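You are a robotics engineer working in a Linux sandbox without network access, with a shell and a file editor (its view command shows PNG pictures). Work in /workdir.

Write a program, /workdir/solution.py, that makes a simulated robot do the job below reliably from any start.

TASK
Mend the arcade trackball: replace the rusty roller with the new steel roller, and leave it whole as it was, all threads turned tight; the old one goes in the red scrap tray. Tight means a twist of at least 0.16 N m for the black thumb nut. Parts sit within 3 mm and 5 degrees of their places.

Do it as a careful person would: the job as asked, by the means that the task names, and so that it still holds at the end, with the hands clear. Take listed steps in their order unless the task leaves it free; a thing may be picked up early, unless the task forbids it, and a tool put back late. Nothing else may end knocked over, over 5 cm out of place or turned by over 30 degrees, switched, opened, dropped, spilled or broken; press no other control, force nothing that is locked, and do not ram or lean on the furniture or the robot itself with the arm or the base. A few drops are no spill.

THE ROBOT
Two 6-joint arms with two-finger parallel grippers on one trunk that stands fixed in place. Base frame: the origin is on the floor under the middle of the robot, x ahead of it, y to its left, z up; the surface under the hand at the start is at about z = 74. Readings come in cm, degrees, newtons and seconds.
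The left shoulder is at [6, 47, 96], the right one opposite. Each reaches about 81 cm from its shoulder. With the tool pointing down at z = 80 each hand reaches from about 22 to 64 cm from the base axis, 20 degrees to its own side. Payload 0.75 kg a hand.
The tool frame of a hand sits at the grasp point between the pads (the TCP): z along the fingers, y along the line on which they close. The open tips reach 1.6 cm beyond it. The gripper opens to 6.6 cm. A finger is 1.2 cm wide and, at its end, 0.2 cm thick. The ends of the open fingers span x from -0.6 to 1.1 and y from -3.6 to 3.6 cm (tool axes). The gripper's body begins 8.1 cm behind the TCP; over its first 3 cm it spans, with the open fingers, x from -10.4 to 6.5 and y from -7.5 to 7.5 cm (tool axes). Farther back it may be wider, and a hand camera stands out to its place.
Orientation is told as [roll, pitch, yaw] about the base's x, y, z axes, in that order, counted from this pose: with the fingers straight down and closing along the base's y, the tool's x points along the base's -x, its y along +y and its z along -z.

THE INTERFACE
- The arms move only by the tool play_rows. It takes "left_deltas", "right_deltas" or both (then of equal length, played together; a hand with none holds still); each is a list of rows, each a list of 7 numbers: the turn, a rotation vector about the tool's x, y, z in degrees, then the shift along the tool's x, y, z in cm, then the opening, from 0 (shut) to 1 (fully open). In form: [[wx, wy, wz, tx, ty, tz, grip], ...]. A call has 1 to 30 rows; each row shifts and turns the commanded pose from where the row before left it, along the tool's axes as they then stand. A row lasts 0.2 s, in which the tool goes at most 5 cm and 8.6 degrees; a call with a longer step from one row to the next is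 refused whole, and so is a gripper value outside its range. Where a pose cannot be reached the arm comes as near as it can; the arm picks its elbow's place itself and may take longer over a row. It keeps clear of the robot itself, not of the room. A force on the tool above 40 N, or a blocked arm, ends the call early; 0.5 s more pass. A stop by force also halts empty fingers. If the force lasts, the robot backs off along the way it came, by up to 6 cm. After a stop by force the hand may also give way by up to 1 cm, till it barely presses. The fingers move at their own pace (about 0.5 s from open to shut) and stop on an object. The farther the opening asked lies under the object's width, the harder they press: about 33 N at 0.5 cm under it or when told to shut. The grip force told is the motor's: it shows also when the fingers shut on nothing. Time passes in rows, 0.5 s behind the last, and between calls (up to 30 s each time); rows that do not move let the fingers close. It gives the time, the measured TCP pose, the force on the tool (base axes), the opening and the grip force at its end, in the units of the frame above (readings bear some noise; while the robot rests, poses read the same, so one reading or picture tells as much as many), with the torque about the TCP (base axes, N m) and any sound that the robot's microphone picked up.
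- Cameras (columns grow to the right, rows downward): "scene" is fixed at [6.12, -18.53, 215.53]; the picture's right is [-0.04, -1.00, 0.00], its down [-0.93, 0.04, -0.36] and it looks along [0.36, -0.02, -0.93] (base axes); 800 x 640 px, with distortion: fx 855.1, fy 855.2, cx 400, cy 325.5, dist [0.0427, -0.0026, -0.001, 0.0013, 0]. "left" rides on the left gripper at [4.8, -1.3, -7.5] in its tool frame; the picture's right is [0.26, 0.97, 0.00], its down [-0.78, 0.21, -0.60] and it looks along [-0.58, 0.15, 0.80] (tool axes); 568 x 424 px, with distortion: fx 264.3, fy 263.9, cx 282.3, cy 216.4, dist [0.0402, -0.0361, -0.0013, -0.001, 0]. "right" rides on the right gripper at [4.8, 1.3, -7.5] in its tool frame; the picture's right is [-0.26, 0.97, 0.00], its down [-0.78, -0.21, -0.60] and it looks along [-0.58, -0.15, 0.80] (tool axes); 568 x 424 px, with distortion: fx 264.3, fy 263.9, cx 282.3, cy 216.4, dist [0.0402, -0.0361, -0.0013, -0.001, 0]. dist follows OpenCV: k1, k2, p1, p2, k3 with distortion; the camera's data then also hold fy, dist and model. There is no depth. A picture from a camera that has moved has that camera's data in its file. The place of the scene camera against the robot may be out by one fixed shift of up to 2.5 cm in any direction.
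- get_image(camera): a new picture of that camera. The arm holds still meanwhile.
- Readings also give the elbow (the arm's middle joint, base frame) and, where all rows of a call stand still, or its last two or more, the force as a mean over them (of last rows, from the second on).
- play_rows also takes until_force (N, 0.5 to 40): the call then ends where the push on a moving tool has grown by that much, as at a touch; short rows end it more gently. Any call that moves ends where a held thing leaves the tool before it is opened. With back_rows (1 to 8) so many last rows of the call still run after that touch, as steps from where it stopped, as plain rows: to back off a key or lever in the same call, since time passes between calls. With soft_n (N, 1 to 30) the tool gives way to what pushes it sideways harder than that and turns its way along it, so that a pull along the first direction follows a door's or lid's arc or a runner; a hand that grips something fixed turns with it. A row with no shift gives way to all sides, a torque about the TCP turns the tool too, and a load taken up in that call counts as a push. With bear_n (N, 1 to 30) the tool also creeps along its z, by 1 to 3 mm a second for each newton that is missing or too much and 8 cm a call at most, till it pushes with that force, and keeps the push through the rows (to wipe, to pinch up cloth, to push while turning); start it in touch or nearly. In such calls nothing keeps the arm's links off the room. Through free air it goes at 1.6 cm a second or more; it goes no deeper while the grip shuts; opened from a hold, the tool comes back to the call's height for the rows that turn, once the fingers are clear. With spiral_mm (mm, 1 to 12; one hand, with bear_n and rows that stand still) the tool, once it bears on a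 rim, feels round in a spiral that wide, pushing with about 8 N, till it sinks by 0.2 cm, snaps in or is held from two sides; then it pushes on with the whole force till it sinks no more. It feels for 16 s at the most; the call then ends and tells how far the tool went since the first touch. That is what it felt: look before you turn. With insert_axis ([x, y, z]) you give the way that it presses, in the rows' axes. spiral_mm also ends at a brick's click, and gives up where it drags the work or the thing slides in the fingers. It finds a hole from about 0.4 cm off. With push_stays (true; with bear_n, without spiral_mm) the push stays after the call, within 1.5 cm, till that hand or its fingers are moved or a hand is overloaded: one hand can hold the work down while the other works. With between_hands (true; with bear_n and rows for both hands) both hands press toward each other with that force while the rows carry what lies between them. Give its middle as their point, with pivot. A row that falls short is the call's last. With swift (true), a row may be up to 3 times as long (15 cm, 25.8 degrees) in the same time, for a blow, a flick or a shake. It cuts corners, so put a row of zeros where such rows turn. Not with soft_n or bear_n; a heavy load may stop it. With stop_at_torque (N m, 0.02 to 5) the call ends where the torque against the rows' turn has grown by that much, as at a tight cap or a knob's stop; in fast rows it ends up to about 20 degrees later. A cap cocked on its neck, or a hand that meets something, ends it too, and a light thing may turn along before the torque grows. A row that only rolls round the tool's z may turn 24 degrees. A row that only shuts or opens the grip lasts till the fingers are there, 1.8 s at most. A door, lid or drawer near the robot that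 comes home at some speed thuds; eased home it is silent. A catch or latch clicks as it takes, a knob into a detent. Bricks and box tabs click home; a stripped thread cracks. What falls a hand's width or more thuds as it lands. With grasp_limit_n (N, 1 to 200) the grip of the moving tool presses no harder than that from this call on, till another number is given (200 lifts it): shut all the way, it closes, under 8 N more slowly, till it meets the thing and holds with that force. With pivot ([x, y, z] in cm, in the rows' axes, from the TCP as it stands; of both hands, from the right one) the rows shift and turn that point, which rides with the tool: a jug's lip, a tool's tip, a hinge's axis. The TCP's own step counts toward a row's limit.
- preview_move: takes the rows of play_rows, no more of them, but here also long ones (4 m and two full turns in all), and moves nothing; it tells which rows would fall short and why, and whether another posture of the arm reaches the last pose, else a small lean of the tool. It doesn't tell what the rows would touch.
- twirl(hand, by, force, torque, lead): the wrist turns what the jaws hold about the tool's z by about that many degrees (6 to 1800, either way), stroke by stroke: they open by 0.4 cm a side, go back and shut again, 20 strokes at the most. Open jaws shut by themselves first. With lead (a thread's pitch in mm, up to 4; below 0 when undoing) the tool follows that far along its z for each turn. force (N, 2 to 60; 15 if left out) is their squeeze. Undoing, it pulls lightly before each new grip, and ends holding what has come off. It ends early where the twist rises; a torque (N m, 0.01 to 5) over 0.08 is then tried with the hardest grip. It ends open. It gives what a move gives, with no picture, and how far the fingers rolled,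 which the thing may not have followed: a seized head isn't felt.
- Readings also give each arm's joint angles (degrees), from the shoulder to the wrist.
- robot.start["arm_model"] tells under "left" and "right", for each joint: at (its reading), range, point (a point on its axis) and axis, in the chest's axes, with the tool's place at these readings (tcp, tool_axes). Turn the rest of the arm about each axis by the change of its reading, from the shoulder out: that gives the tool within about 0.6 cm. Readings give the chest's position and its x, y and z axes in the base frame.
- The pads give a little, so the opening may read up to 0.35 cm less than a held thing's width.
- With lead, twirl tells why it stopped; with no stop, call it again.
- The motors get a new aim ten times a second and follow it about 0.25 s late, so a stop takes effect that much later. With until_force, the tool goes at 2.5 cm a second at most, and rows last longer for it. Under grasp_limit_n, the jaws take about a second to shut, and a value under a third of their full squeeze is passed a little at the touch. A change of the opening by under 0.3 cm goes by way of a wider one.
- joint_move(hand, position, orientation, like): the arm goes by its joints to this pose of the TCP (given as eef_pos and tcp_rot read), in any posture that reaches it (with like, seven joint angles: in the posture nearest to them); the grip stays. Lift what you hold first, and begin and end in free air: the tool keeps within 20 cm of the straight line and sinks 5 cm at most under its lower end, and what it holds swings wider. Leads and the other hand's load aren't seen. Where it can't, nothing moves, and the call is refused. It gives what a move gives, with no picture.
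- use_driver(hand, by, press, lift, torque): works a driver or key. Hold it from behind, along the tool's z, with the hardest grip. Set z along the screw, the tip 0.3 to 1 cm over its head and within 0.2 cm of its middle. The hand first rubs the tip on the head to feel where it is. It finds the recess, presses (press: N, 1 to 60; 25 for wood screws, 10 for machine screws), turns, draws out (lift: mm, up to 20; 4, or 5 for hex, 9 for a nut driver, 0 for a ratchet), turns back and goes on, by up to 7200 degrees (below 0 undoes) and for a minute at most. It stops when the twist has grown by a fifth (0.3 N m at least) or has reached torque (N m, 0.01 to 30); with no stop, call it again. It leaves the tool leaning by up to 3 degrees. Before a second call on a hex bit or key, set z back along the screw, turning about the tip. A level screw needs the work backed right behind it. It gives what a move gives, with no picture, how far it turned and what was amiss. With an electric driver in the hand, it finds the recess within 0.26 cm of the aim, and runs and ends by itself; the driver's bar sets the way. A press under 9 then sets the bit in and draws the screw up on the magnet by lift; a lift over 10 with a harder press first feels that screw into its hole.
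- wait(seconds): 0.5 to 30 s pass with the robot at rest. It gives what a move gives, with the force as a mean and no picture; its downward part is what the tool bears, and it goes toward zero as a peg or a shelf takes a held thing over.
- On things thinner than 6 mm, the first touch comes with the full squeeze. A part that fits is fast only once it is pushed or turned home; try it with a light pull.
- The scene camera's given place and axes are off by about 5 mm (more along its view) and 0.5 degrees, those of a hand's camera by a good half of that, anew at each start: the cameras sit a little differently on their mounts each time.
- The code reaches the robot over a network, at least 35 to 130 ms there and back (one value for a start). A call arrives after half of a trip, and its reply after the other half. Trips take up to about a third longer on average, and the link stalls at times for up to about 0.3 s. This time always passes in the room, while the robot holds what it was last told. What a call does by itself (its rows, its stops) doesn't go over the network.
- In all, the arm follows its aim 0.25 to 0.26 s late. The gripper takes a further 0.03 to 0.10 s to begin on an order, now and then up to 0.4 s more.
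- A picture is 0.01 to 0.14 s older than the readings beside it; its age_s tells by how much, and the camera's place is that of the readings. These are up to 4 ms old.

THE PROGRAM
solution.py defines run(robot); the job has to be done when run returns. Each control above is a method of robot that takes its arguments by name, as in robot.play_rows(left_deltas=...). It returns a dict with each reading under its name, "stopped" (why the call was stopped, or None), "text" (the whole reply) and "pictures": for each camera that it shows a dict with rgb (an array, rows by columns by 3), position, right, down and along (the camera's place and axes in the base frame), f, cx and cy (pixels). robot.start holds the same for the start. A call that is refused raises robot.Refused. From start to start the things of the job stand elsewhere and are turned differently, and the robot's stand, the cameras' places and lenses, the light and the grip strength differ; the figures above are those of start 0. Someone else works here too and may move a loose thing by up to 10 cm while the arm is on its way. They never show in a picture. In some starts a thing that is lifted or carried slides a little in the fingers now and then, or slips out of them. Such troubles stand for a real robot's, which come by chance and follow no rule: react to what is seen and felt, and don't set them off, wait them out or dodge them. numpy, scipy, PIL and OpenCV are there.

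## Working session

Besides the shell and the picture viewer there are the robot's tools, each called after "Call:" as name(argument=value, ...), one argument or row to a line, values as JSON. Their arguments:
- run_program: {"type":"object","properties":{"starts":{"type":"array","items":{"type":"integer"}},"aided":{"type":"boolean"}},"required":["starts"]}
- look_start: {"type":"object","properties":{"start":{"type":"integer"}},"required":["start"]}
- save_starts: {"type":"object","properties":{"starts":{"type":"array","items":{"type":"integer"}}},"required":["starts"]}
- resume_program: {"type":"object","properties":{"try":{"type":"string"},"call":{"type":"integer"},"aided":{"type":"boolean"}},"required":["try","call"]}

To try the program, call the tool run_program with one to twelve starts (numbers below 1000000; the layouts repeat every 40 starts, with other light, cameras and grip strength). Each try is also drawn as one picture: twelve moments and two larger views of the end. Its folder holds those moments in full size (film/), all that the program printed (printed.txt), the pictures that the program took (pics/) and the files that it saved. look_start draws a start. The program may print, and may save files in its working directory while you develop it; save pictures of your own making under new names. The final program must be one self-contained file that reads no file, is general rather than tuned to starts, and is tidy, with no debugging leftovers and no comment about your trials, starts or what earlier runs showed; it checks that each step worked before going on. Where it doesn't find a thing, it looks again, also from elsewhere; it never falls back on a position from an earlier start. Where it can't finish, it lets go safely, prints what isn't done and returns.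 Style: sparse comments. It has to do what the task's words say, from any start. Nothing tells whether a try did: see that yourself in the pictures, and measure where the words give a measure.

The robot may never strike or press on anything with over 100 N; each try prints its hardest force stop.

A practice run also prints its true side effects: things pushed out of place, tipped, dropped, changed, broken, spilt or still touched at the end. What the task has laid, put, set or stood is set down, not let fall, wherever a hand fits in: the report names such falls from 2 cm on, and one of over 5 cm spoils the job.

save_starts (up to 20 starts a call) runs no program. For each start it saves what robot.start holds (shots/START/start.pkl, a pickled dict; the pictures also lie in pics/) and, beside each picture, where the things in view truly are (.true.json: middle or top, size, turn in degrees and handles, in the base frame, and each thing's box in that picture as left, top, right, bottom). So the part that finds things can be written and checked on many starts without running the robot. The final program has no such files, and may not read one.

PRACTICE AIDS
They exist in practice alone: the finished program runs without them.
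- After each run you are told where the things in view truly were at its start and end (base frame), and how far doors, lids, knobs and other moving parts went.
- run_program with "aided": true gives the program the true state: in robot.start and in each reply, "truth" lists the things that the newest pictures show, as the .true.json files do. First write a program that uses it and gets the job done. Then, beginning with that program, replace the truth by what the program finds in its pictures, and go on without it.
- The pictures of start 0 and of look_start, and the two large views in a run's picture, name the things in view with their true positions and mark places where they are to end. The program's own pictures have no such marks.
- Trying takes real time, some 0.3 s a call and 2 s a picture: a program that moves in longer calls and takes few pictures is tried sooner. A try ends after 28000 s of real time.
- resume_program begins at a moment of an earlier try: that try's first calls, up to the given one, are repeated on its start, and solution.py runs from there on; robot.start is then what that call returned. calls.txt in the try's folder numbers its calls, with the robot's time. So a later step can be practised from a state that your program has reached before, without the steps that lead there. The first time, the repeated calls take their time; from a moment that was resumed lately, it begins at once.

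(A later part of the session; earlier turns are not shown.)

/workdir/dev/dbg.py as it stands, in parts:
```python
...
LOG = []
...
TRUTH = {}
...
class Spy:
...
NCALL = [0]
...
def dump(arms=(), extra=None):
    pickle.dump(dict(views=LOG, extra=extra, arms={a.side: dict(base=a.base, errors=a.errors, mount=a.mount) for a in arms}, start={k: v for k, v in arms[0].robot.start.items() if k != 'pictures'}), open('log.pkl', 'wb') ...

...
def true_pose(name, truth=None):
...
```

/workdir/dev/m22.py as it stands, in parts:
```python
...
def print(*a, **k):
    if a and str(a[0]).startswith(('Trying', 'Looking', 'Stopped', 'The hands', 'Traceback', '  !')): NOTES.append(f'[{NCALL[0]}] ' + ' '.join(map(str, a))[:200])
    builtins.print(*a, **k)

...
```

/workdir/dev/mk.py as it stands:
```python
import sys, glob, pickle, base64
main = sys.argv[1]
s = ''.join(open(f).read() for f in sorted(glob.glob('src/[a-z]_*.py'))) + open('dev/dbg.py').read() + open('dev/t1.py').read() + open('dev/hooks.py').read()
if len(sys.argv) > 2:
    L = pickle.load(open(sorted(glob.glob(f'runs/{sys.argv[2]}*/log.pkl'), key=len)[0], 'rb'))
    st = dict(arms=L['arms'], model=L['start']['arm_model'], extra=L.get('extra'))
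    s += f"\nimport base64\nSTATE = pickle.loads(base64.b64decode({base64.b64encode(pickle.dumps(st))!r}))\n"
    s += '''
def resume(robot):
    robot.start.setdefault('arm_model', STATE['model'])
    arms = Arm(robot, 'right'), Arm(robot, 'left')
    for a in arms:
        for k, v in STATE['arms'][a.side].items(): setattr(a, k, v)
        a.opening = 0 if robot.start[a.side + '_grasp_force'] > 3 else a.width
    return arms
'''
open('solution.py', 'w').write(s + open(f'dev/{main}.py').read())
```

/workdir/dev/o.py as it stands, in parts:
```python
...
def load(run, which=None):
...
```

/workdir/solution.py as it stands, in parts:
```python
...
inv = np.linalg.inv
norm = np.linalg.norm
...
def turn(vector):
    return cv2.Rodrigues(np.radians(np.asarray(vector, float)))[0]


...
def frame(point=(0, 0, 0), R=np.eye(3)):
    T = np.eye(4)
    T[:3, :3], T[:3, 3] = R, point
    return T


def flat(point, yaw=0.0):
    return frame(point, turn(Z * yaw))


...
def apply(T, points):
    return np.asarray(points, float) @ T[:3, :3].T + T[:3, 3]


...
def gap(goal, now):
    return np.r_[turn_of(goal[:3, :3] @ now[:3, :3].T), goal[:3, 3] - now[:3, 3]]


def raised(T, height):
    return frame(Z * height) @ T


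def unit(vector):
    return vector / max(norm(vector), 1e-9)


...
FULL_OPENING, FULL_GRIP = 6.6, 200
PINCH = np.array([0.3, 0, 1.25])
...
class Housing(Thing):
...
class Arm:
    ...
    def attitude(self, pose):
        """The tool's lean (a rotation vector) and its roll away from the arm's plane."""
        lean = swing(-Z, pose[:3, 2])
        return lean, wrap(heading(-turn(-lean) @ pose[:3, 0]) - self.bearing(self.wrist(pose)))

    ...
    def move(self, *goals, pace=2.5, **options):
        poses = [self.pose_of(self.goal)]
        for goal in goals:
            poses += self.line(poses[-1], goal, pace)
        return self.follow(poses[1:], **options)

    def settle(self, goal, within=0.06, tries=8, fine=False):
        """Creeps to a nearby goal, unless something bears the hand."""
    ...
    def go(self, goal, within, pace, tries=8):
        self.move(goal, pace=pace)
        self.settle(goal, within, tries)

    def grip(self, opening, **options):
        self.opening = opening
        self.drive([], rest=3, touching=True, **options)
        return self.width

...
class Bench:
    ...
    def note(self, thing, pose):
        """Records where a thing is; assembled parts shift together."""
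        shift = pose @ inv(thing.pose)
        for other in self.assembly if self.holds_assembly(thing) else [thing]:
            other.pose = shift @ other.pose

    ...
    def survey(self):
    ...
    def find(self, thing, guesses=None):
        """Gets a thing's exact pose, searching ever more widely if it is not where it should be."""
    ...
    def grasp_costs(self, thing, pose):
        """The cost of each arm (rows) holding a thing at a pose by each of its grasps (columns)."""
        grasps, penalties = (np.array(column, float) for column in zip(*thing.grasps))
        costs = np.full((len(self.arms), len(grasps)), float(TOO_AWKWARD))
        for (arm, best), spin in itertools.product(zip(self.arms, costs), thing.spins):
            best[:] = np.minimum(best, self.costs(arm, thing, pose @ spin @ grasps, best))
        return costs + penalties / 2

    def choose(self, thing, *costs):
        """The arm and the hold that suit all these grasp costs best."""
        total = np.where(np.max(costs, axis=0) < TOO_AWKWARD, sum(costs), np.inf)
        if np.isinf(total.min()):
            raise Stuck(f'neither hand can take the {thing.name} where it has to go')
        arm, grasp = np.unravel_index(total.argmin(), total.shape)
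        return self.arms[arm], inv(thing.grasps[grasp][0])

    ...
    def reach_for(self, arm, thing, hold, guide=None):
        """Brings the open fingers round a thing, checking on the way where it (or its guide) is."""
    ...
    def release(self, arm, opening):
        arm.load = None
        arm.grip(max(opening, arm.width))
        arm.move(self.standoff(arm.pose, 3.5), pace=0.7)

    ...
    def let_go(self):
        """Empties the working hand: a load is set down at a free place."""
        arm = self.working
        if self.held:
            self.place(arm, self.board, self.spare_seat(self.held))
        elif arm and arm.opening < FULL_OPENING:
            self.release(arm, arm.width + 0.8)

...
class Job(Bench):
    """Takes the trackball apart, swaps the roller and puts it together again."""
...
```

```bash
cd /workdir
for r in runs/048_*; do echo "== $r"; sed -n '/Done: screw the thumb/,$p' $r/printed.txt | grep -v "^ *$" | grep "slid\|inspect\|END\|choose" | cut -c1-220; done; cat dev/m21.py | head -50; ls runs/048_start145
```

```text
== runs/048_start145
1424   choose cover left ['27'] ['27']
1459   inspect cover 0.90 0.90 0.90 0.90 (array([-0.07,  0.21,  6.5 ]), 'err[-0.02  0.02 -0.01] y0 t0/0')
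1459   slid cover housing now [ 1.   -0.05  0.29] nut[ 0.05  0.12 -0.01] y-38 t0 cover[ 1.   -0.05  0.19]
1459   choose cover left ['24'] ['24']
1490   inspect cover 0.81 0.81 0.81 0.81 (array([0.02, 0.2 , 6.5 ]), 'err[-0.03  0.01 -0.01] y-0 t0/0')
1490   slid cover housing now [1.   0.05 0.19] nut[ 0.05  0.02 -0.01] y-38 t0 cover[1.   0.05 0.19]
Done: slide the trackball back to its place
END housing [1.   0.05 0.19] new roller [ 0.   -0.08  0.06 -0.  ] ball [-0.05  0.11 -0.  ] cover [0.   0.   0.   0.01] thumb nut [0.05 0.02 0.  ]
== runs/048_start147
1230   choose cover left ['28'] ['28']
1262   inspect cover 0.86 0.47 0.86 0.86 (array([0.11, 0.29, 6.5 ]), 'err[ 0.06  0.02 -0.01] y-0 t0/0')
1262   slid cover housing now [2.   0.15 0.37] nut[ 0.16  0.13 -0.01] y-45 t0 cover[2.   0.05 0.27]
1262   choose cover right ['1'] ['1']
1294   inspect cover 0.85 0.85 0.85 0.84 0.19 0.17 (array([-0.12, -0.14,  6.5 ]), 'err[ 0.03 -0.05 -0.01] y-0 t0/0')
1294   slid cover housing now [-1.   -0.05 -0.09] nut[ 0.05 -0.02 -0.01] y-48 t0 cover[-1.   -0.15 -0.09]
1294   choose cover right ['1'] ['1']
1325   inspect cover 0.88 0.87 0.88 0.87 (array([ 0.06, -0.13,  6.5 ]), 'err[ 0.01 -0.03 -0.01] y0 t0/0')
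1325   slid cover housing now [ 0.    0.15 -0.1 ] nut[ 0.05  0.1  -0.01] y-47 t0 cover[ 0.    0.05 -0.1 ]
Done: slide the trackball back to its place
END housing [ 0.    0.15 -0.1 ] new roller [ 0.   -0.05 -0.   -0.  ] ball [-0.05  0.1  -0.  ] cover [ 0.   -0.1   0.    0.01] thumb nut [-0.05  0.1   0.  ]
== runs/048_start149
1472   choose cover left ['28'] ['28']
1505   inspect cover 0.80 0.50 0.79 0.79 (array([0.13, 0.3 , 6.5 ]), 'err[-0.02  0.03 -0.01] y0 t0/0')
1505   slid cover housing now [2.   0.15 0.37] nut[ 0.06  0.13 -0.01] y-121 t0 cover[2.   0.15 0.27]
1505   choose cover right ['1'] ['1']
1531   inspect cover 0.90 0.90 0.90 0.90 0.33 0.17 (array([-0.13, -0.3 ,  6.5 ]), 'err[ 0.02 -0.02 -0.01] y0 t0/0')
1531   slid cover housing now [-1.   -0.05 -0.29] nut[ 0.05  0.08 -0.01] y-124 t0 cover[-1.   -0.15 -0.29]
1531   choose cover right ['1'] ['1']
1564   inspect cover 0.85 0.28 0.85 0.85 (array([-0.05, -0.35,  6.5 ]), 'err[-0.   -0.07 -0.01] y1 t0/0')
1564   slid cover housing now [ 0.   -0.05 -0.3 ] nut[ 0.05  0.08 -0.01] y-123 t0 cover[-1.   -0.05 -0.29]
1564   choose cover right ['1'] ['1']
1594   inspect cover 0.85 0.85 0.85 0.85 (array([ 0.13, -0.25,  6.5 ]), 'err[-0.02 -0.05 -0.01] y0 t0/0')
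1594   slid cover housing now [ 1.    0.15 -0.21] nut[ 0.05  0.1  -0.01] y-122 t0 cover[ 0.    0.15 -0.2 ]
Done: slide the trackball back to its place
END housing [ 1.    0.15 -0.21] new roller [ 0.   -0.08  0.06 -0.  ] ball [-0.05  0.01 -0.  ] cover [-1.   -0.    0.01  0.01] thumb nut [0.05 0.02 0.  ]
== runs/048_start150
Done: slide the trackball back to its place
END housing [-1.    0.15 -0.19] new roller [-0.   -0.02 -0.06 -0.  ] ball [-0.05  0.09 -0.  ] cover [ 1.   -0.   -0.01  0.01] thumb nut [-0.05  0.08  0.  ]
== runs/048_start151
1224   choose cover right ['8'] ['8']
1258   inspect cover 0.83 0.82 0.83 0.83 (array([ 0.04, -0.16,  6.5 ]), 'err[-0.01  0.02 -0.01] y-0 t0/0')
1258   slid cover housing now [-1.    0.05 -0.19] nut[ 0.05 -0.02 -0.01] y-69 t0 cover[-1.    0.05 -0.19]
1258   choose cover right ['8'] ['8']
1291   inspect cover 0.78 0.79 0.78 0.78 (array([ 0.05, -0.12,  6.5 ]), 'err[-0.    0.06 -0.01] y-0 t0/0')
1291   slid cover housing now [-1.    0.05 -0.19] nut[ 0.05 -0.02 -0.01] y-69 t0 cover[-1.    0.05 -0.19]
Done: slide the trackball back to its place
END housing [-1.    0.05 -0.19] new roller [-0.   -0.02  0.04 -0.  ] ball [-0.05  0.09 -0.  ] cover [0.   0.   0.   0.01] thumb nut [ 0.05 -0.02  0.  ]
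== runs/048_start152
1233   choose cover right ['30'] ['30']
1262   inspect cover 0.86 0.86 0.86 0.86 (array([ 0.07, -0.03,  6.5 ]), 'err[ 0.02 -0.01 -0.01] y-0 t0/0')
1262   slid cover housing now [ 1.    0.05 -0.01] nut[-0.05 -0.08 -0.01] y-39 t0 cover[ 1.    0.05 -0.01]
Done: slide the trackball back to its place
END housing [ 1.    0.05 -0.01] new roller [ 0.   -0.08 -0.14 -0.  ] ball [-0.05  0.01 -0.  ] cover [0.   0.   0.   0.01] thumb nut [-0.05 -0.08  0.  ]
== runs/048_start154
1302   choose cover right ['31'] ['31']
1334   inspect cover 0.89 0.89 0.89 0.89 (array([-0.05,  0.  ,  6.5 ]), 'err[-0.    0.03 -0.01] y-0 t0/0')
1334   slid cover housing now [ 2.   -0.05 -0.03] nut[ 0.05  0.03 -0.01] y-57 t0 cover[ 2.   -0.05 -0.03]
1334   choose cover right ['25'] ['25']
1359   inspect cover 0.89 0.88 0.89 0.89 (array([-0.05,  0.01,  6.5 ]), 'err[-0.    0.04 -0.01] y-0 t0/0')
1359   slid cover housing now [ 2.   -0.05 -0.03] nut[ 0.05  0.03 -0.01] y-57 t0 cover[ 2.   -0.05 -0.03]
Done: slide the trackball back to its place
END housing [ 2.   -0.05 -0.03] new roller [ 0.   -0.01  0.02 -0.  ] ball [ 0.05  0.03 -0.  ] cover [0.   0.   0.   0.01] thumb nut [0.05 0.03 0.  ]
== runs/048_start156
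1225   choose cover right ['1'] ['1']
1250   inspect cover 0.87 0.21 0.86 0.86 (array([-0.91, -0.41,  6.5 ]), 'err[-0.06 -0.05 -0.01] y-0 t0/0')
1250   slid cover housing now [ 4.   -0.85 -0.36] nut[ 0.06 -0.04 -0.01] y-13 t0 cover[ 4.   -0.85 -0.36]
1250   choose cover right ['1'] ['1']
1276   inspect cover 0.91 0.46 0.91 0.91 (array([-0.81,  0.29,  6.5 ]), 'err[-0.06 -0.02 -0.01] y0 t0/0')
1276   slid cover housing now [-1.   -0.75  0.31] nut[ 0.05  0.08 -0.01] y-18 t0 cover[-1.   -0.75  0.31]
1276   choose cover right ['1'] ['1']
1303   inspect cover 0.89 0.90 0.89 0.90 (array([-0.41,  0.17,  6.5 ]), 'err[ 0.04 -0.02 -0.01] y0 t0/0')
1303   slid cover housing now [ 1.   -0.35  0.19] nut[ 0.15  0.01 -0.01] y-16 t0 cover[ 1.   -0.45  0.19]
1303   choose cover right ['5'] ['5']
1333   inspect cover 0.94 0.95 0.95 0.95 (array([-0.39,  0.21,  6.5 ]), 'err[-0.04  0.02 -0.01] y0 t0/0')
1333   slid cover housing now [ 1.   -0.35  0.19] nut[ 0.05  0.02 -0.01] y-16 t0 cover[ 1.   -0.35  0.19]
Done: slide the trackball back to its place
END housing [ 1.   -0.35  0.19] new roller [ 0.    0.02  0.06 -0.  ] ball [-0.05  0.01 -0.  ] cover [0.   0.   0.   0.01] thumb nut [0.05 0.02 0.  ]

def run(robot):
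    for side in ('right', 'left'):
        arm = Arm(robot, side)
        T0 = arm.chain(arm.q)[0]
        first = True
        for z in (76, 84, 92):
            for y in ((10, 0, -10, -20, -30) if side == 'right' else (0,)):
                out = []
                for yaw in (0, 90, 179, -60):
                    yaw *= 1 if side == 'right' else -1
                    poses = [frame((34, y, z), hand_axes(yaw))] + [frame((x, y, z), hand_axes(yaw)) for x in range(33, 6, -1)]
                    rows, prev = [], T0
                    for P_ in poses:
                        s = inv(prev) @ P_; prev = P_
                        rows.append([*turn_of(s[:3, :3]).tolist(), *s[:3, 3].tolist(), 1])
                    r = robot.preview_move(**{side + '_deltas': rows})
                    t = r['text']
                    if first and side == 'right': builtins.print(list(r), t[:700]); first = False
                    import re
                    m = re.search(r'row (\d+)[^a-z]*([a-z 0-9\']+)', t)
                    out.append(m and (35 - int(m.group(1)), m.group(2)[-12:]))
                builtins.print(side, z, y, out)
import builtins
calls.txt
film
film.png
log.pkl
pics
printed.txt
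solution.py
state_10_1490.bin
state_1_87.bin
state_2_400.bin
state_3_446.bin
state_4_498.bin
state_5_626.bin
state_6_688.bin
state_7_754.bin
state_8_820.bin
state_9_1424.bin
```

```bash
cd /workdir && python3 - <<'E'
import glob,os
for r in sorted(glob.glob('runs/049_*')+glob.glob('runs/05[0-3]_*')):
    n=sorted(int(os.path.basename(f).split('_')[0]) for f in glob.glob(r+'/pics/*.png'))
    # trailing groups: [reach, reach, find x3]
    k=0; i=len(n)
    def isfind(i): return n[i-1]-n[i-2]<=4 and n[i-2]-n[i-3]<=4
    while isfind(i) and isfind(i-5): k+=1; i-=5
    print(r[-3:],k,end=' | ')
E
```

```text
200 0 | 202 4 | 209 4 | 213 0 | 222 0 | 228 1 | 235 2 | 239 2 | 241 2 | 243 2 | 244 4 | 245 3 | 246 2 | 247 4 | 248 0 | 250 2 | 291 2 | 292 1 | 294 2 | 303 4 | 306 4 | 313 3 | 317 4 | 318 1 | 295 2 | 296 0 | 297 3 | 298 1 | 299 1 | 300 4 | 301 3 | 304 0 | 305 4 | 307 0 | 309 4 | 310 4 | 311 4 | 312 4 | 314 1 | 316 4 | 
```

```bash
cd /workdir && for r in runs/048_start149 runs/048_start156 runs/048_start147 runs/048_start151; do echo "== $r"; grep -B4 -A60 'Done: screw the thumb' $r/printed.txt | grep -v "^ *$" | grep "slid \|inspect\|track\|choose" | cut -c1-150; done; cat dev/m23.py; cat dev/t1.py | head -40; cat dev/ed.py
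```

```text
== runs/048_start149
1414     track cover 0.77 0.77 err[ 0.04 -0.   -0.01] y0 t0/0
1472   inspect cover 0.88 0.88 0.88 0.88 0.15 0.09 (array([ 0.38, -0.29,  6.5 ]), 'err[ 0.03 -0.02 -0.01] y0 t0/0')
1472   choose cover left ['28'] ['28']
1476     track cover 0.96 0.95 err[ 0.06  0.03 -0.01] y0 t0/0
1482     track cover 0.91 0.90 err[ 0.05  0.   -0.01] y0 t0/0
1505   inspect cover 0.80 0.50 0.79 0.79 (array([0.13, 0.3 , 6.5 ]), 'err[-0.02  0.03 -0.01] y0 t0/0')
1505   slid cover housing now [2.   0.15 0.37] nut[ 0.06  0.13 -0.01] y-121 t0 cover[2.   0.15 0.27]
1505   choose cover right ['1'] ['1']
1508     track cover 0.95 0.95 err[-0.04  0.02 -0.01] y0 t0/0
1512     track cover 0.93 0.93 err[-0.05  0.05 -0.01] y0 t0/0
1531   inspect cover 0.90 0.90 0.90 0.90 0.33 0.17 (array([-0.13, -0.3 ,  6.5 ]), 'err[ 0.02 -0.02 -0.01] y0 t0/0')
1531   slid cover housing now [-1.   -0.05 -0.29] nut[ 0.05  0.08 -0.01] y-124 t0 cover[-1.   -0.15 -0.29]
1531   choose cover right ['1'] ['1']
1534     track cover 0.96 0.96 err[ 0.03 -0.04 -0.01] y0 t0/0
1546     track cover 0.92 0.92 err[ 0.02 -0.02 -0.01] y0 t0/0
1564   inspect cover 0.85 0.28 0.85 0.85 (array([-0.05, -0.35,  6.5 ]), 'err[-0.   -0.07 -0.01] y1 t0/0')
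1564   slid cover housing now [ 0.   -0.05 -0.3 ] nut[ 0.05  0.08 -0.01] y-123 t0 cover[-1.   -0.05 -0.29]
1564   choose cover right ['1'] ['1']
1567     track cover 0.88 0.87 err[-0.   -0.04 -0.01] y1 t0/0
1575     track cover 0.91 0.92 err[-0.02 -0.04 -0.01] y0 t0/0
1594   inspect cover 0.85 0.85 0.85 0.85 (array([ 0.13, -0.25,  6.5 ]), 'err[-0.02 -0.05 -0.01] y0 t0/0')
1594   slid cover housing now [ 1.    0.15 -0.21] nut[ 0.05  0.1  -0.01] y-122 t0 cover[ 0.    0.15 -0.2 ]
Done: slide the trackball back to its place
== runs/048_start156
1191     track cover 0.90 0.89 err[-0.04 -0.02 -0.01] y-0 t0/0
1225   inspect cover 0.89 0.89 0.89 0.89 (array([-1.75, -0.31,  6.5 ]), 'err[ 0.   -0.02 -0.01] y1 t0/0')
1225   choose cover right ['1'] ['1']
1228     track cover 0.90 0.90 err[-0.02 -0.   -0.01] y0 t0/0
1233     track cover 0.98 0.99 err[-0.01 -0.02 -0.01] y1 t0/0
1250   inspect cover 0.87 0.21 0.86 0.86 (array([-0.91, -0.41,  6.5 ]), 'err[-0.06 -0.05 -0.01] y-0 t0/0')
1250   slid cover housing now [ 4.   -0.85 -0.36] nut[ 0.06 -0.04 -0.01] y-13 t0 cover[ 4.   -0.85 -0.36]
1250   choose cover right ['1'] ['1']
1253     track cover 0.98 0.98 err[-0.06 -0.04 -0.01] y-0 t0/0
1260     track cover 0.88 0.88 err[-0.06 -0.04 -0.01] y-0 t0/0
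1276   inspect cover 0.91 0.46 0.91 0.91 (array([-0.81,  0.29,  6.5 ]), 'err[-0.06 -0.02 -0.01] y0 t0/0')
1276   slid cover housing now [-1.   -0.75  0.31] nut[ 0.05  0.08 -0.01] y-18 t0 cover[-1.   -0.75  0.31]
1276   choose cover right ['1'] ['1']
1279     track cover 0.90 0.90 err[-0.05  0.01 -0.01] y0 t0/0
1284     track cover 0.98 0.98 err[-0.07 -0.   -0.01] y0 t0/0
1303   inspect cover 0.89 0.90 0.89 0.90 (array([-0.41,  0.17,  6.5 ]), 'err[ 0.04 -0.02 -0.01] y0 t0/0')
1303   slid cover housing now [ 1.   -0.35  0.19] nut[ 0.15  0.01 -0.01] y-16 t0 cover[ 1.   -0.45  0.19]
1303   choose cover right ['5'] ['5']
1307     track cover 0.83 0.82 err[ 0.09 -0.05 -0.01] y0 t0/0
1313     track cover 0.86 0.86 err[ 0.06 -0.06 -0.01] y0 t0/0
1333   inspect cover 0.94 0.95 0.95 0.95 (array([-0.39,  0.21,  6.5 ]), 'err[-0.04  0.02 -0.01] y0 t0/0')
1333   slid cover housing now [ 1.   -0.35  0.19] nut[ 0.05  0.02 -0.01] y-16 t0 cover[ 1.   -0.35  0.19]
Done: slide the trackball back to its place
== runs/048_start147
1190     track cover 0.89 0.87 err[ 0.03 -0.08 -0.01] y-0 t0/0
1230   inspect cover 0.84 0.85 0.84 0.84 0.32 0.31 (array([ 0.28, -0.5 ,  6.5 ]), 'err[ 0.03  0.04 -0.01] y-0 t0/0')
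1230   choose cover left ['28'] ['28']
1234     track cover 0.89 0.89 err[ 0.01  0.05 -0.01] y-0 t0/0
1241     track cover 0.95 0.94 err[ 0.02  0.01 -0.01] y-0 t0/0
1262   inspect cover 0.86 0.47 0.86 0.86 (array([0.11, 0.29, 6.5 ]), 'err[ 0.06  0.02 -0.01] y-0 t0/0')
1262   slid cover housing now [2.   0.15 0.37] nut[ 0.16  0.13 -0.01] y-45 t0 cover[2.   0.05 0.27]
1262   choose cover right ['1'] ['1']
1265     track cover 0.90 0.90 err[ 0.06  0.01 -0.01] y-0 t0/0
1274     track cover 0.97 0.96 err[ 0.03  0.02 -0.01] y0 t0/0
1294   inspect cover 0.85 0.85 0.85 0.84 0.19 0.17 (array([-0.12, -0.14,  6.5 ]), 'err[ 0.03 -0.05 -0.01] y-0 t0/0')
1294   slid cover housing now [-1.   -0.05 -0.09] nut[ 0.05 -0.02 -0.01] y-48 t0 cover[-1.   -0.15 -0.09]
1294   choose cover right ['1'] ['1']
1297     track cover 0.98 0.98 err[ 0.02 -0.05 -0.01] y-0 t0/0
1305     track cover 0.93 0.93 err[ 0.01 -0.05 -0.01] y-0 t0/0
1325   inspect cover 0.88 0.87 0.88 0.87 (array([ 0.06, -0.13,  6.5 ]), 'err[ 0.01 -0.03 -0.01] y0 t0/0')
1325   slid cover housing now [ 0.    0.15 -0.1 ] nut[ 0.05  0.1  -0.01] y-47 t0 cover[ 0.    0.05 -0.1 ]
Done: slide the trackball back to its place
== runs/048_start151
1185     track cover 0.85 0.86 err[-0.01  0.05 -0.01] y-0 t0/0
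1224   inspect cover 0.84 0.84 0.84 0.84 (array([ 0.06, -0.17,  6.5 ]), 'err[ 0.01  0.11 -0.01] y-0 t0/0')
1224   choose cover right ['8'] ['8']
1227     track cover 0.88 0.87 err[-0.01  0.13 -0.01] y-0 t0/0
1237     track cover 0.92 0.91 err[-0.01  0.14 -0.01] y-0 t0/0
1258   inspect cover 0.83 0.82 0.83 0.83 (array([ 0.04, -0.16,  6.5 ]), 'err[-0.01  0.02 -0.01] y-0 t0/0')
1258   slid cover housing now [-1.    0.05 -0.19] nut[ 0.05 -0.02 -0.01] y-69 t0 cover[-1.    0.05 -0.19]
1258   choose cover right ['8'] ['8']
1261     track cover 0.88 0.87 err[-0.05  0.03 -0.01] y-0 t0/0
1268     track cover 0.89 0.86 err[-0.05  0.04 -0.01] y-0 t0/0
1291   inspect cover 0.78 0.79 0.78 0.78 (array([ 0.05, -0.12,  6.5 ]), 'err[-0.    0.06 -0.01] y-0 t0/0')
1291   slid cover housing now [-1.    0.05 -0.19] nut[ 0.05 -0.02 -0.01] y-69 t0 cover[-1.    0.05 -0.19]
Done: slide the trackball back to its place

import traceback
def run(robot):
    robot = Spy(robot)
    J = Job(robot); rec = []
    try:
        J.survey()
        def stroke(way, n):
            hand = J.reach_nut(); lim = min(hand.limit, 30)
            hand.regrip(-way * lim, FULL_GRIP)
            while way * hand.angle < lim:
                hand.to(hand.angle + 2 * way); A = hand.arm; r = A.reply
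                rec.append(dict(n=n, way=way, cmd=hand.angle, yaw=heading(A.pose[:3, 1]), F=r[A.side + '_contact_force'], T=r[A.side + '_wrist_torque'], tz=-A.chain(A.q)[0][:3, 2] @ r[A.side + '_wrist_torque'], w=A.width, g=r[A.side + '_grasp_force'], lead=(A.aim - A.q)[5],
                                nut=TRUTH['black thumb nut']['yaw'], cover=TRUTH['cream trackball cover']['yaw'], housing=TRUTH['arcade trackball housing']['yaw'], c=TRUTH['cream trackball cover']['centre'], call=NCALL[0]))
            STROKES.clear()
            J.release(hand.arm, Nut.opening)
        n = 0
        for _ in range(5): stroke(-1, n); n += 1
        for _ in range(4):
            stroke(1, n); n += 1
            if -75 < rec[-1]['nut'] < 0: break
        for _ in range(5): stroke(-1, n); n += 1
    except Exception: print(traceback.format_exc()[-900:])
    dump(J.arms, rec)
    print(' ' * 3000)
def show(arm, tag, goal=None):
    r = arm.reply
    print(NCALL[0], tag, 'miss', None if goal is None else gap(goal, arm.pose), 'lead', arm.aim - arm.q, 'w', arm.width, 'F', r[arm.side + '_contact_force'], r[arm.side + '_wrist_torque'])
def sub(f, a, b):
    s=open(f).read(); assert s.count(a)==1, (f,a,s.count(a)); open(f,'w').write(s.replace(a,b))
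def between(f, a, b, new):
    s=open(f).read(); i=s.index(a); j=s.index(b,i+1) if b else len(s); open(f,'w').write(s[:i]+new+s[j:])
A,B,C,D,E,F=['/workdir/src/'+n+'.py' for n in 'a_geom b_parts c_vision d_arm e_bench f_job'.split()]
```

```bash
cd /workdir && python3 - <<'E'
import json,glob
for n in range(40):
    t={t['name']:t for f in glob.glob(f'shots/{n}/pics/*true.json') for t in json.load(open(f))['things'] if 'centre' in t}
    b=t['blue work board']['centre']; print(n,(b[0]-7.5,b[1]),end='; ')
E
cat > dev/m25.py <<'E'

import traceback, builtins
def slide2(self, part, goal, method):
    ways = np.array([norm(apply(goal @ tool, PINCH) - apply(part.pose @ tool, PINCH)) for tool, _ in part.grasps])
    costs = self.grasp_costs(part, part.pose)
    arm, hold = self.choose(part, costs + 60 * (ways < ways.max() - 0.01))
    grasp = self.reach_for(arm, part, hold)
    give = 0.15 * unit(apply(goal @ grasp, PINCH) - apply(part.pose @ grasp, PINCH))
    arm.grip(0, grasp_limit_n=FULL_GRIP)
    tool = goal @ inv(part.pose) @ arm.pose
    if method == 'A':
        arm.go(frame(give) @ tool, 0.06, pace=0.2, tries=4)
    if method in 'BC':
        c = frame(apply(goal, (0.5, 0, 0)) if method == 'B' else apply(tool, PINCH))
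        for angle in (9, -8, 7, -6, 5, -4, 3, -2, 1, 0):
            arm.go(c @ flat((0, 0, 0), angle) @ inv(c) @ tool, 0.1, pace=0.3, tries=0)
        arm.settle(tool, 0.06, 3)
    if method == 'D':
        arm.move(raised(arm.pose, 0.7), pace=0.2)
        arm.go(raised(tool, 0.7), 0.06, pace=0.2, tries=4)
        arm.go(tool, 0.06, pace=0.2, tries=3)
    if method == 'E':
        for k, r in enumerate(np.linspace(0.8, 0, 13)):
            arm.move(frame(turn(Z * 120 * k) @ X * r) @ tool, pace=0.3)
        arm.settle(tool, 0.06, 3)
    r = arm.reply
    info = dict(side=arm.side, bar=apply(grasp, PINCH)[1], lean=norm(arm.attitude(arm.pose)[0]), miss=np.r_[gap(arm.pose, tool)[2], apply(arm.pose, PINCH) - apply(tool, PINCH)], F=r[arm.side + '_contact_force'], T=r[arm.side + '_wrist_torque'])
    self.note(part, goal)
    self.release(arm, part.opening)
    self.find(part)
    return info
def run(robot):
    robot = Spy(robot)
    J = Job(robot); rec = []
    rng = np.random.default_rng(int(abs(sum(robot.start['right_eef_pos'])) * 100))
    global P
    P = lambda *a: None
    try:
        J.survey(); J.find(J.cover)
        for method in 'BCDEA' * 4:
            goal = flat((*rng.uniform(-.5, .5, 2), 0), rng.uniform(-3, 3)) @ Housing.cover_seat
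            before = gap(J.cover.pose, goal)[2:5]
            try: info = slide2(J, J.cover, goal, method)
            except Mishap as m:
                print('mishap', method, m); J.let_go(); J.find(J.cover); continue
            rec.append(dict(info, method=method, before=before, after=gap(J.cover.pose, goal)[2:5], true=gap(true_pose('cover'), goal)[2:5], nut=TRUTH['black thumb nut']['yaw'] - TRUTH['cream trackball cover']['yaw'], call=NCALL[0]))
    except Exception: print(traceback.format_exc()[-900:])
    LOG.clear(); dump(J.arms, rec)
E
python3 dev/mk.py m25 && python3 -c "import ast;ast.parse(open('solution.py').read())"
```

```text
0 (51.0, -14.0); 1 (46.0, -4.0); 2 (46.0, -9.0); 3 (46.0, -4.0); 4 (46.0, -4.0); 5 (46.0, -4.0); 6 (46.0, -14.0); 7 (46.0, -4.0); 8 (46.0, -14.0); 9 (46.0, -4.0); 10 (46.0, -24.0); 11 (46.0, -4.0); 12 (46.0, -4.0); 13 (46.0, -9.0); 14 (46.0, -4.0); 15 (46.0, -4.0); 16 (46.0, -4.0); 17 (46.0, -4.0); 18 (46.0, -9.0); 19 (46.0, -4.0); 20 (46.0, -4.0); 21 (46.0, -4.0); 22 (46.0, -9.0); 23 (51.0, -9.0); 24 (51.0, -14.0); 25 (46.0, -4.0); 26 (51.0, -9.0); 27 (46.0, -4.0); 28 (46.0, -4.0); 29 (46.0, -4.0); 30 (46.0, -9.0); 31 (51.0, -14.0); 32 (46.0, -4.0); 33 (46.0, -4.0); 34 (46.0, -4.0); 35 (46.0, -4.0); 36 (46.0, -9.0); 37 (46.0, -4.0); 38 (46.0, -4.0); 39 (46.0, -4.0); 
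```

Call:
run_program(
  starts=[149,156,0,23],
  aided=true,
)

```text
start 149: the program ran to its end; ended at 1412 s after 874 calls; force stops 0; side effects: none; picture: runs/054_start149/film.png
truly, at the start (base frame, cm): new steel roller middle [42.1, -30.3, 75.7], turned -177.0 degrees; large yellow ball middle [46.0, -4.0, 79.6], turned -90.0 degrees; cream trackball cover middle [46.8, -4.0, 80.7], turned -90.0 degrees; black thumb nut middle [51.6, -4.0, 82.0], turned -90.0 degrees; red scrap tray top [47.5, 27.0, 75.2], turned -90.0 degrees; arcade trackball housing middle [46.9, -4.0, 78.3], turned -90.0 degrees; blue work board middle [53.5, -4.0, 75.4], turned -90.0 degrees; red scrap tray middle [47.5, 27.0, 76.0], turned -90.0 degrees
truly, at the end (base frame, cm): new steel roller middle [42.1, -30.3, 75.7], turned -177.0 degrees; large yellow ball middle [45.8, -3.8, 79.6], turned -80.0 degrees; cream trackball cover middle [46.7, -3.8, 80.7], turned -91.0 degrees; black thumb nut middle [51.4, -3.9, 82.0], turned -91.0 degrees; red scrap tray top [47.5, 27.0, 75.2], turned -90.0 degrees; arcade trackball housing middle [46.7, -3.8, 78.3], turned -91.0 degrees; blue work board middle [53.5, -4.0, 75.4], turned -90.0 degrees; red scrap tray middle [47.5, 27.0, 76.0], turned -90.0 degrees; keypad leaflet middle [83.9, 1.0, 87.3], turned -90.0 degrees

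start 156: the program ran to its end; ended at 1241 s after 881 calls; force stops 0; side effects: none; picture: runs/054_start156/film.png
truly, at the start (base frame, cm): new steel roller middle [57.4, -2.7, 75.7], turned -108.0 degrees; large yellow ball middle [46.0, -9.0, 79.6], turned -90.0 degrees; cream trackball cover middle [46.8, -9.0, 80.7], turned -90.0 degrees; black thumb nut middle [51.6, -9.0, 82.0], turned -90.0 degrees; red scrap tray top [47.5, 22.0, 75.2], turned -90.0 degrees; red scrap tray middle [47.5, 22.0, 76.0], turned -90.0 degrees; arcade trackball housing middle [46.9, -9.0, 78.3], turned -90.0 degrees; blue work board middle [53.5, -9.0, 75.4], turned -90.0 degrees; red trackball ball middle [46.3, 46.4, 76.4], turned -27.0 degrees
truly, at the end (base frame, cm): new steel roller middle [57.4, -2.6, 75.7], turned -108.0 degrees; large yellow ball middle [46.1, -9.7, 79.6], turned -81.0 degrees; cream trackball cover middle [47.0, -9.7, 80.7], turned -89.0 degrees; black thumb nut middle [51.8, -9.6, 82.0], turned -89.0 degrees; red scrap tray top [47.5, 22.0, 75.2], turned -90.0 degrees; arcade trackball housing middle [47.0, -9.7, 78.3], turned -89.0 degrees; blue work board middle [53.6, -8.9, 75.4], turned -90.0 degrees; red trackball ball middle [46.3, 46.4, 76.4], turned -27.0 degrees; red scrap tray middle [47.5, 22.0, 76.0], turned -90.0 degrees; small white dish middle [46.3, 46.4, 75.0], turned -27.0 degrees; keypad leaflet middle [83.9, -4.0, 87.3], turned -90.0 degrees

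start 0: the program ran to its end; ended at 1191 s after 841 calls; force stops 0; side effects: none; picture: runs/054_start0/film.png
truly, at the start (base frame, cm): new steel roller middle [52.2, -38.3, 75.7], turned -55.0 degrees; large yellow ball middle [51.0, -14.0, 79.6], turned -90.0 degrees; cream trackball cover middle [51.9, -14.0, 80.7], turned -90.0 degrees; black thumb nut middle [56.6, -14.0, 82.0], turned -90.0 degrees; red scrap tray top [52.5, 17.0, 75.2], turned -90.0 degrees; red scrap tray middle [52.5, 17.0, 76.0], turned -90.0 degrees; arcade trackball housing middle [51.9, -14.0, 78.3], turned -90.0 degrees; blue work board middle [58.5, -14.0, 75.4], turned -90.0 degrees
truly, at the end (base frame, cm): new steel roller middle [52.2, -38.3, 75.7], turned -55.0 degrees; large yellow ball middle [51.2, -14.1, 79.6], turned -88.0 degrees; cream trackball cover middle [52.0, -14.1, 80.7], turned -90.0 degrees; black thumb nut middle [56.8, -14.1, 82.0], turned -90.0 degrees; red scrap tray top [52.5, 17.1, 75.2], turned -90.0 degrees; arcade trackball housing middle [52.0, -14.1, 78.3], turned -90.0 degrees; blue work board middle [58.6, -13.9, 75.4], turned -90.0 degrees; red scrap tray middle [52.5, 17.1, 76.0], turned -90.0 degrees; red trackball ball middle [50.3, 36.7, 76.4], turned 26.0 degrees; small white dish middle [50.3, 36.7, 75.0], turned 26.0 degrees; keypad leaflet middle [88.9, -9.0, 87.3], turned -90.0 degrees

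start 23: the program ran to its end; ended at 1175 s after 835 calls; force stops 0; side effects: none; picture: runs/054_start23/film.png
truly, at the start (base frame, cm): new steel roller middle [52.4, -33.1, 75.7], turned -77.0 degrees; large yellow ball middle [51.0, -9.0, 79.6], turned -90.0 degrees; cream trackball cover middle [51.9, -9.0, 80.7], turned -90.0 degrees; black thumb nut middle [56.6, -9.0, 82.0], turned -90.0 degrees; red scrap tray top [52.5, 22.0, 75.2], turned -90.0 degrees; arcade trackball housing middle [51.9, -9.0, 78.3], turned -90.0 degrees; red scrap tray middle [52.5, 22.0, 76.0], turned -90.0 degrees; blue work board middle [58.5, -9.0, 75.4], turned -90.0 degrees
truly, at the end (base frame, cm): new steel roller middle [52.4, -33.1, 75.7], turned -77.0 degrees; large yellow ball middle [51.0, -9.0, 79.6], turned -81.0 degrees; cream trackball cover middle [51.9, -9.0, 80.7], turned -91.0 degrees; black thumb nut middle [56.6, -9.1, 82.0], turned -91.0 degrees; red scrap tray top [52.5, 22.0, 75.2], turned -90.0 degrees; arcade trackball housing middle [51.9, -9.1, 78.3], turned -91.0 degrees; blue work board middle [58.6, -8.9, 75.4], turned -90.0 degrees; red scrap tray middle [52.5, 22.0, 76.0], turned -90.0 degrees; keypad leaflet middle [88.9, -4.0, 87.3], turned -90.0 degrees
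  ! 560 ['stopped in row 3 (right hand): the arm was blocked; the commanded pose is now the measured one']
mishap D the right arm stopped short: stopped in row 3 (right hand): the arm was blocked; the commanded pose is now the measured one
```

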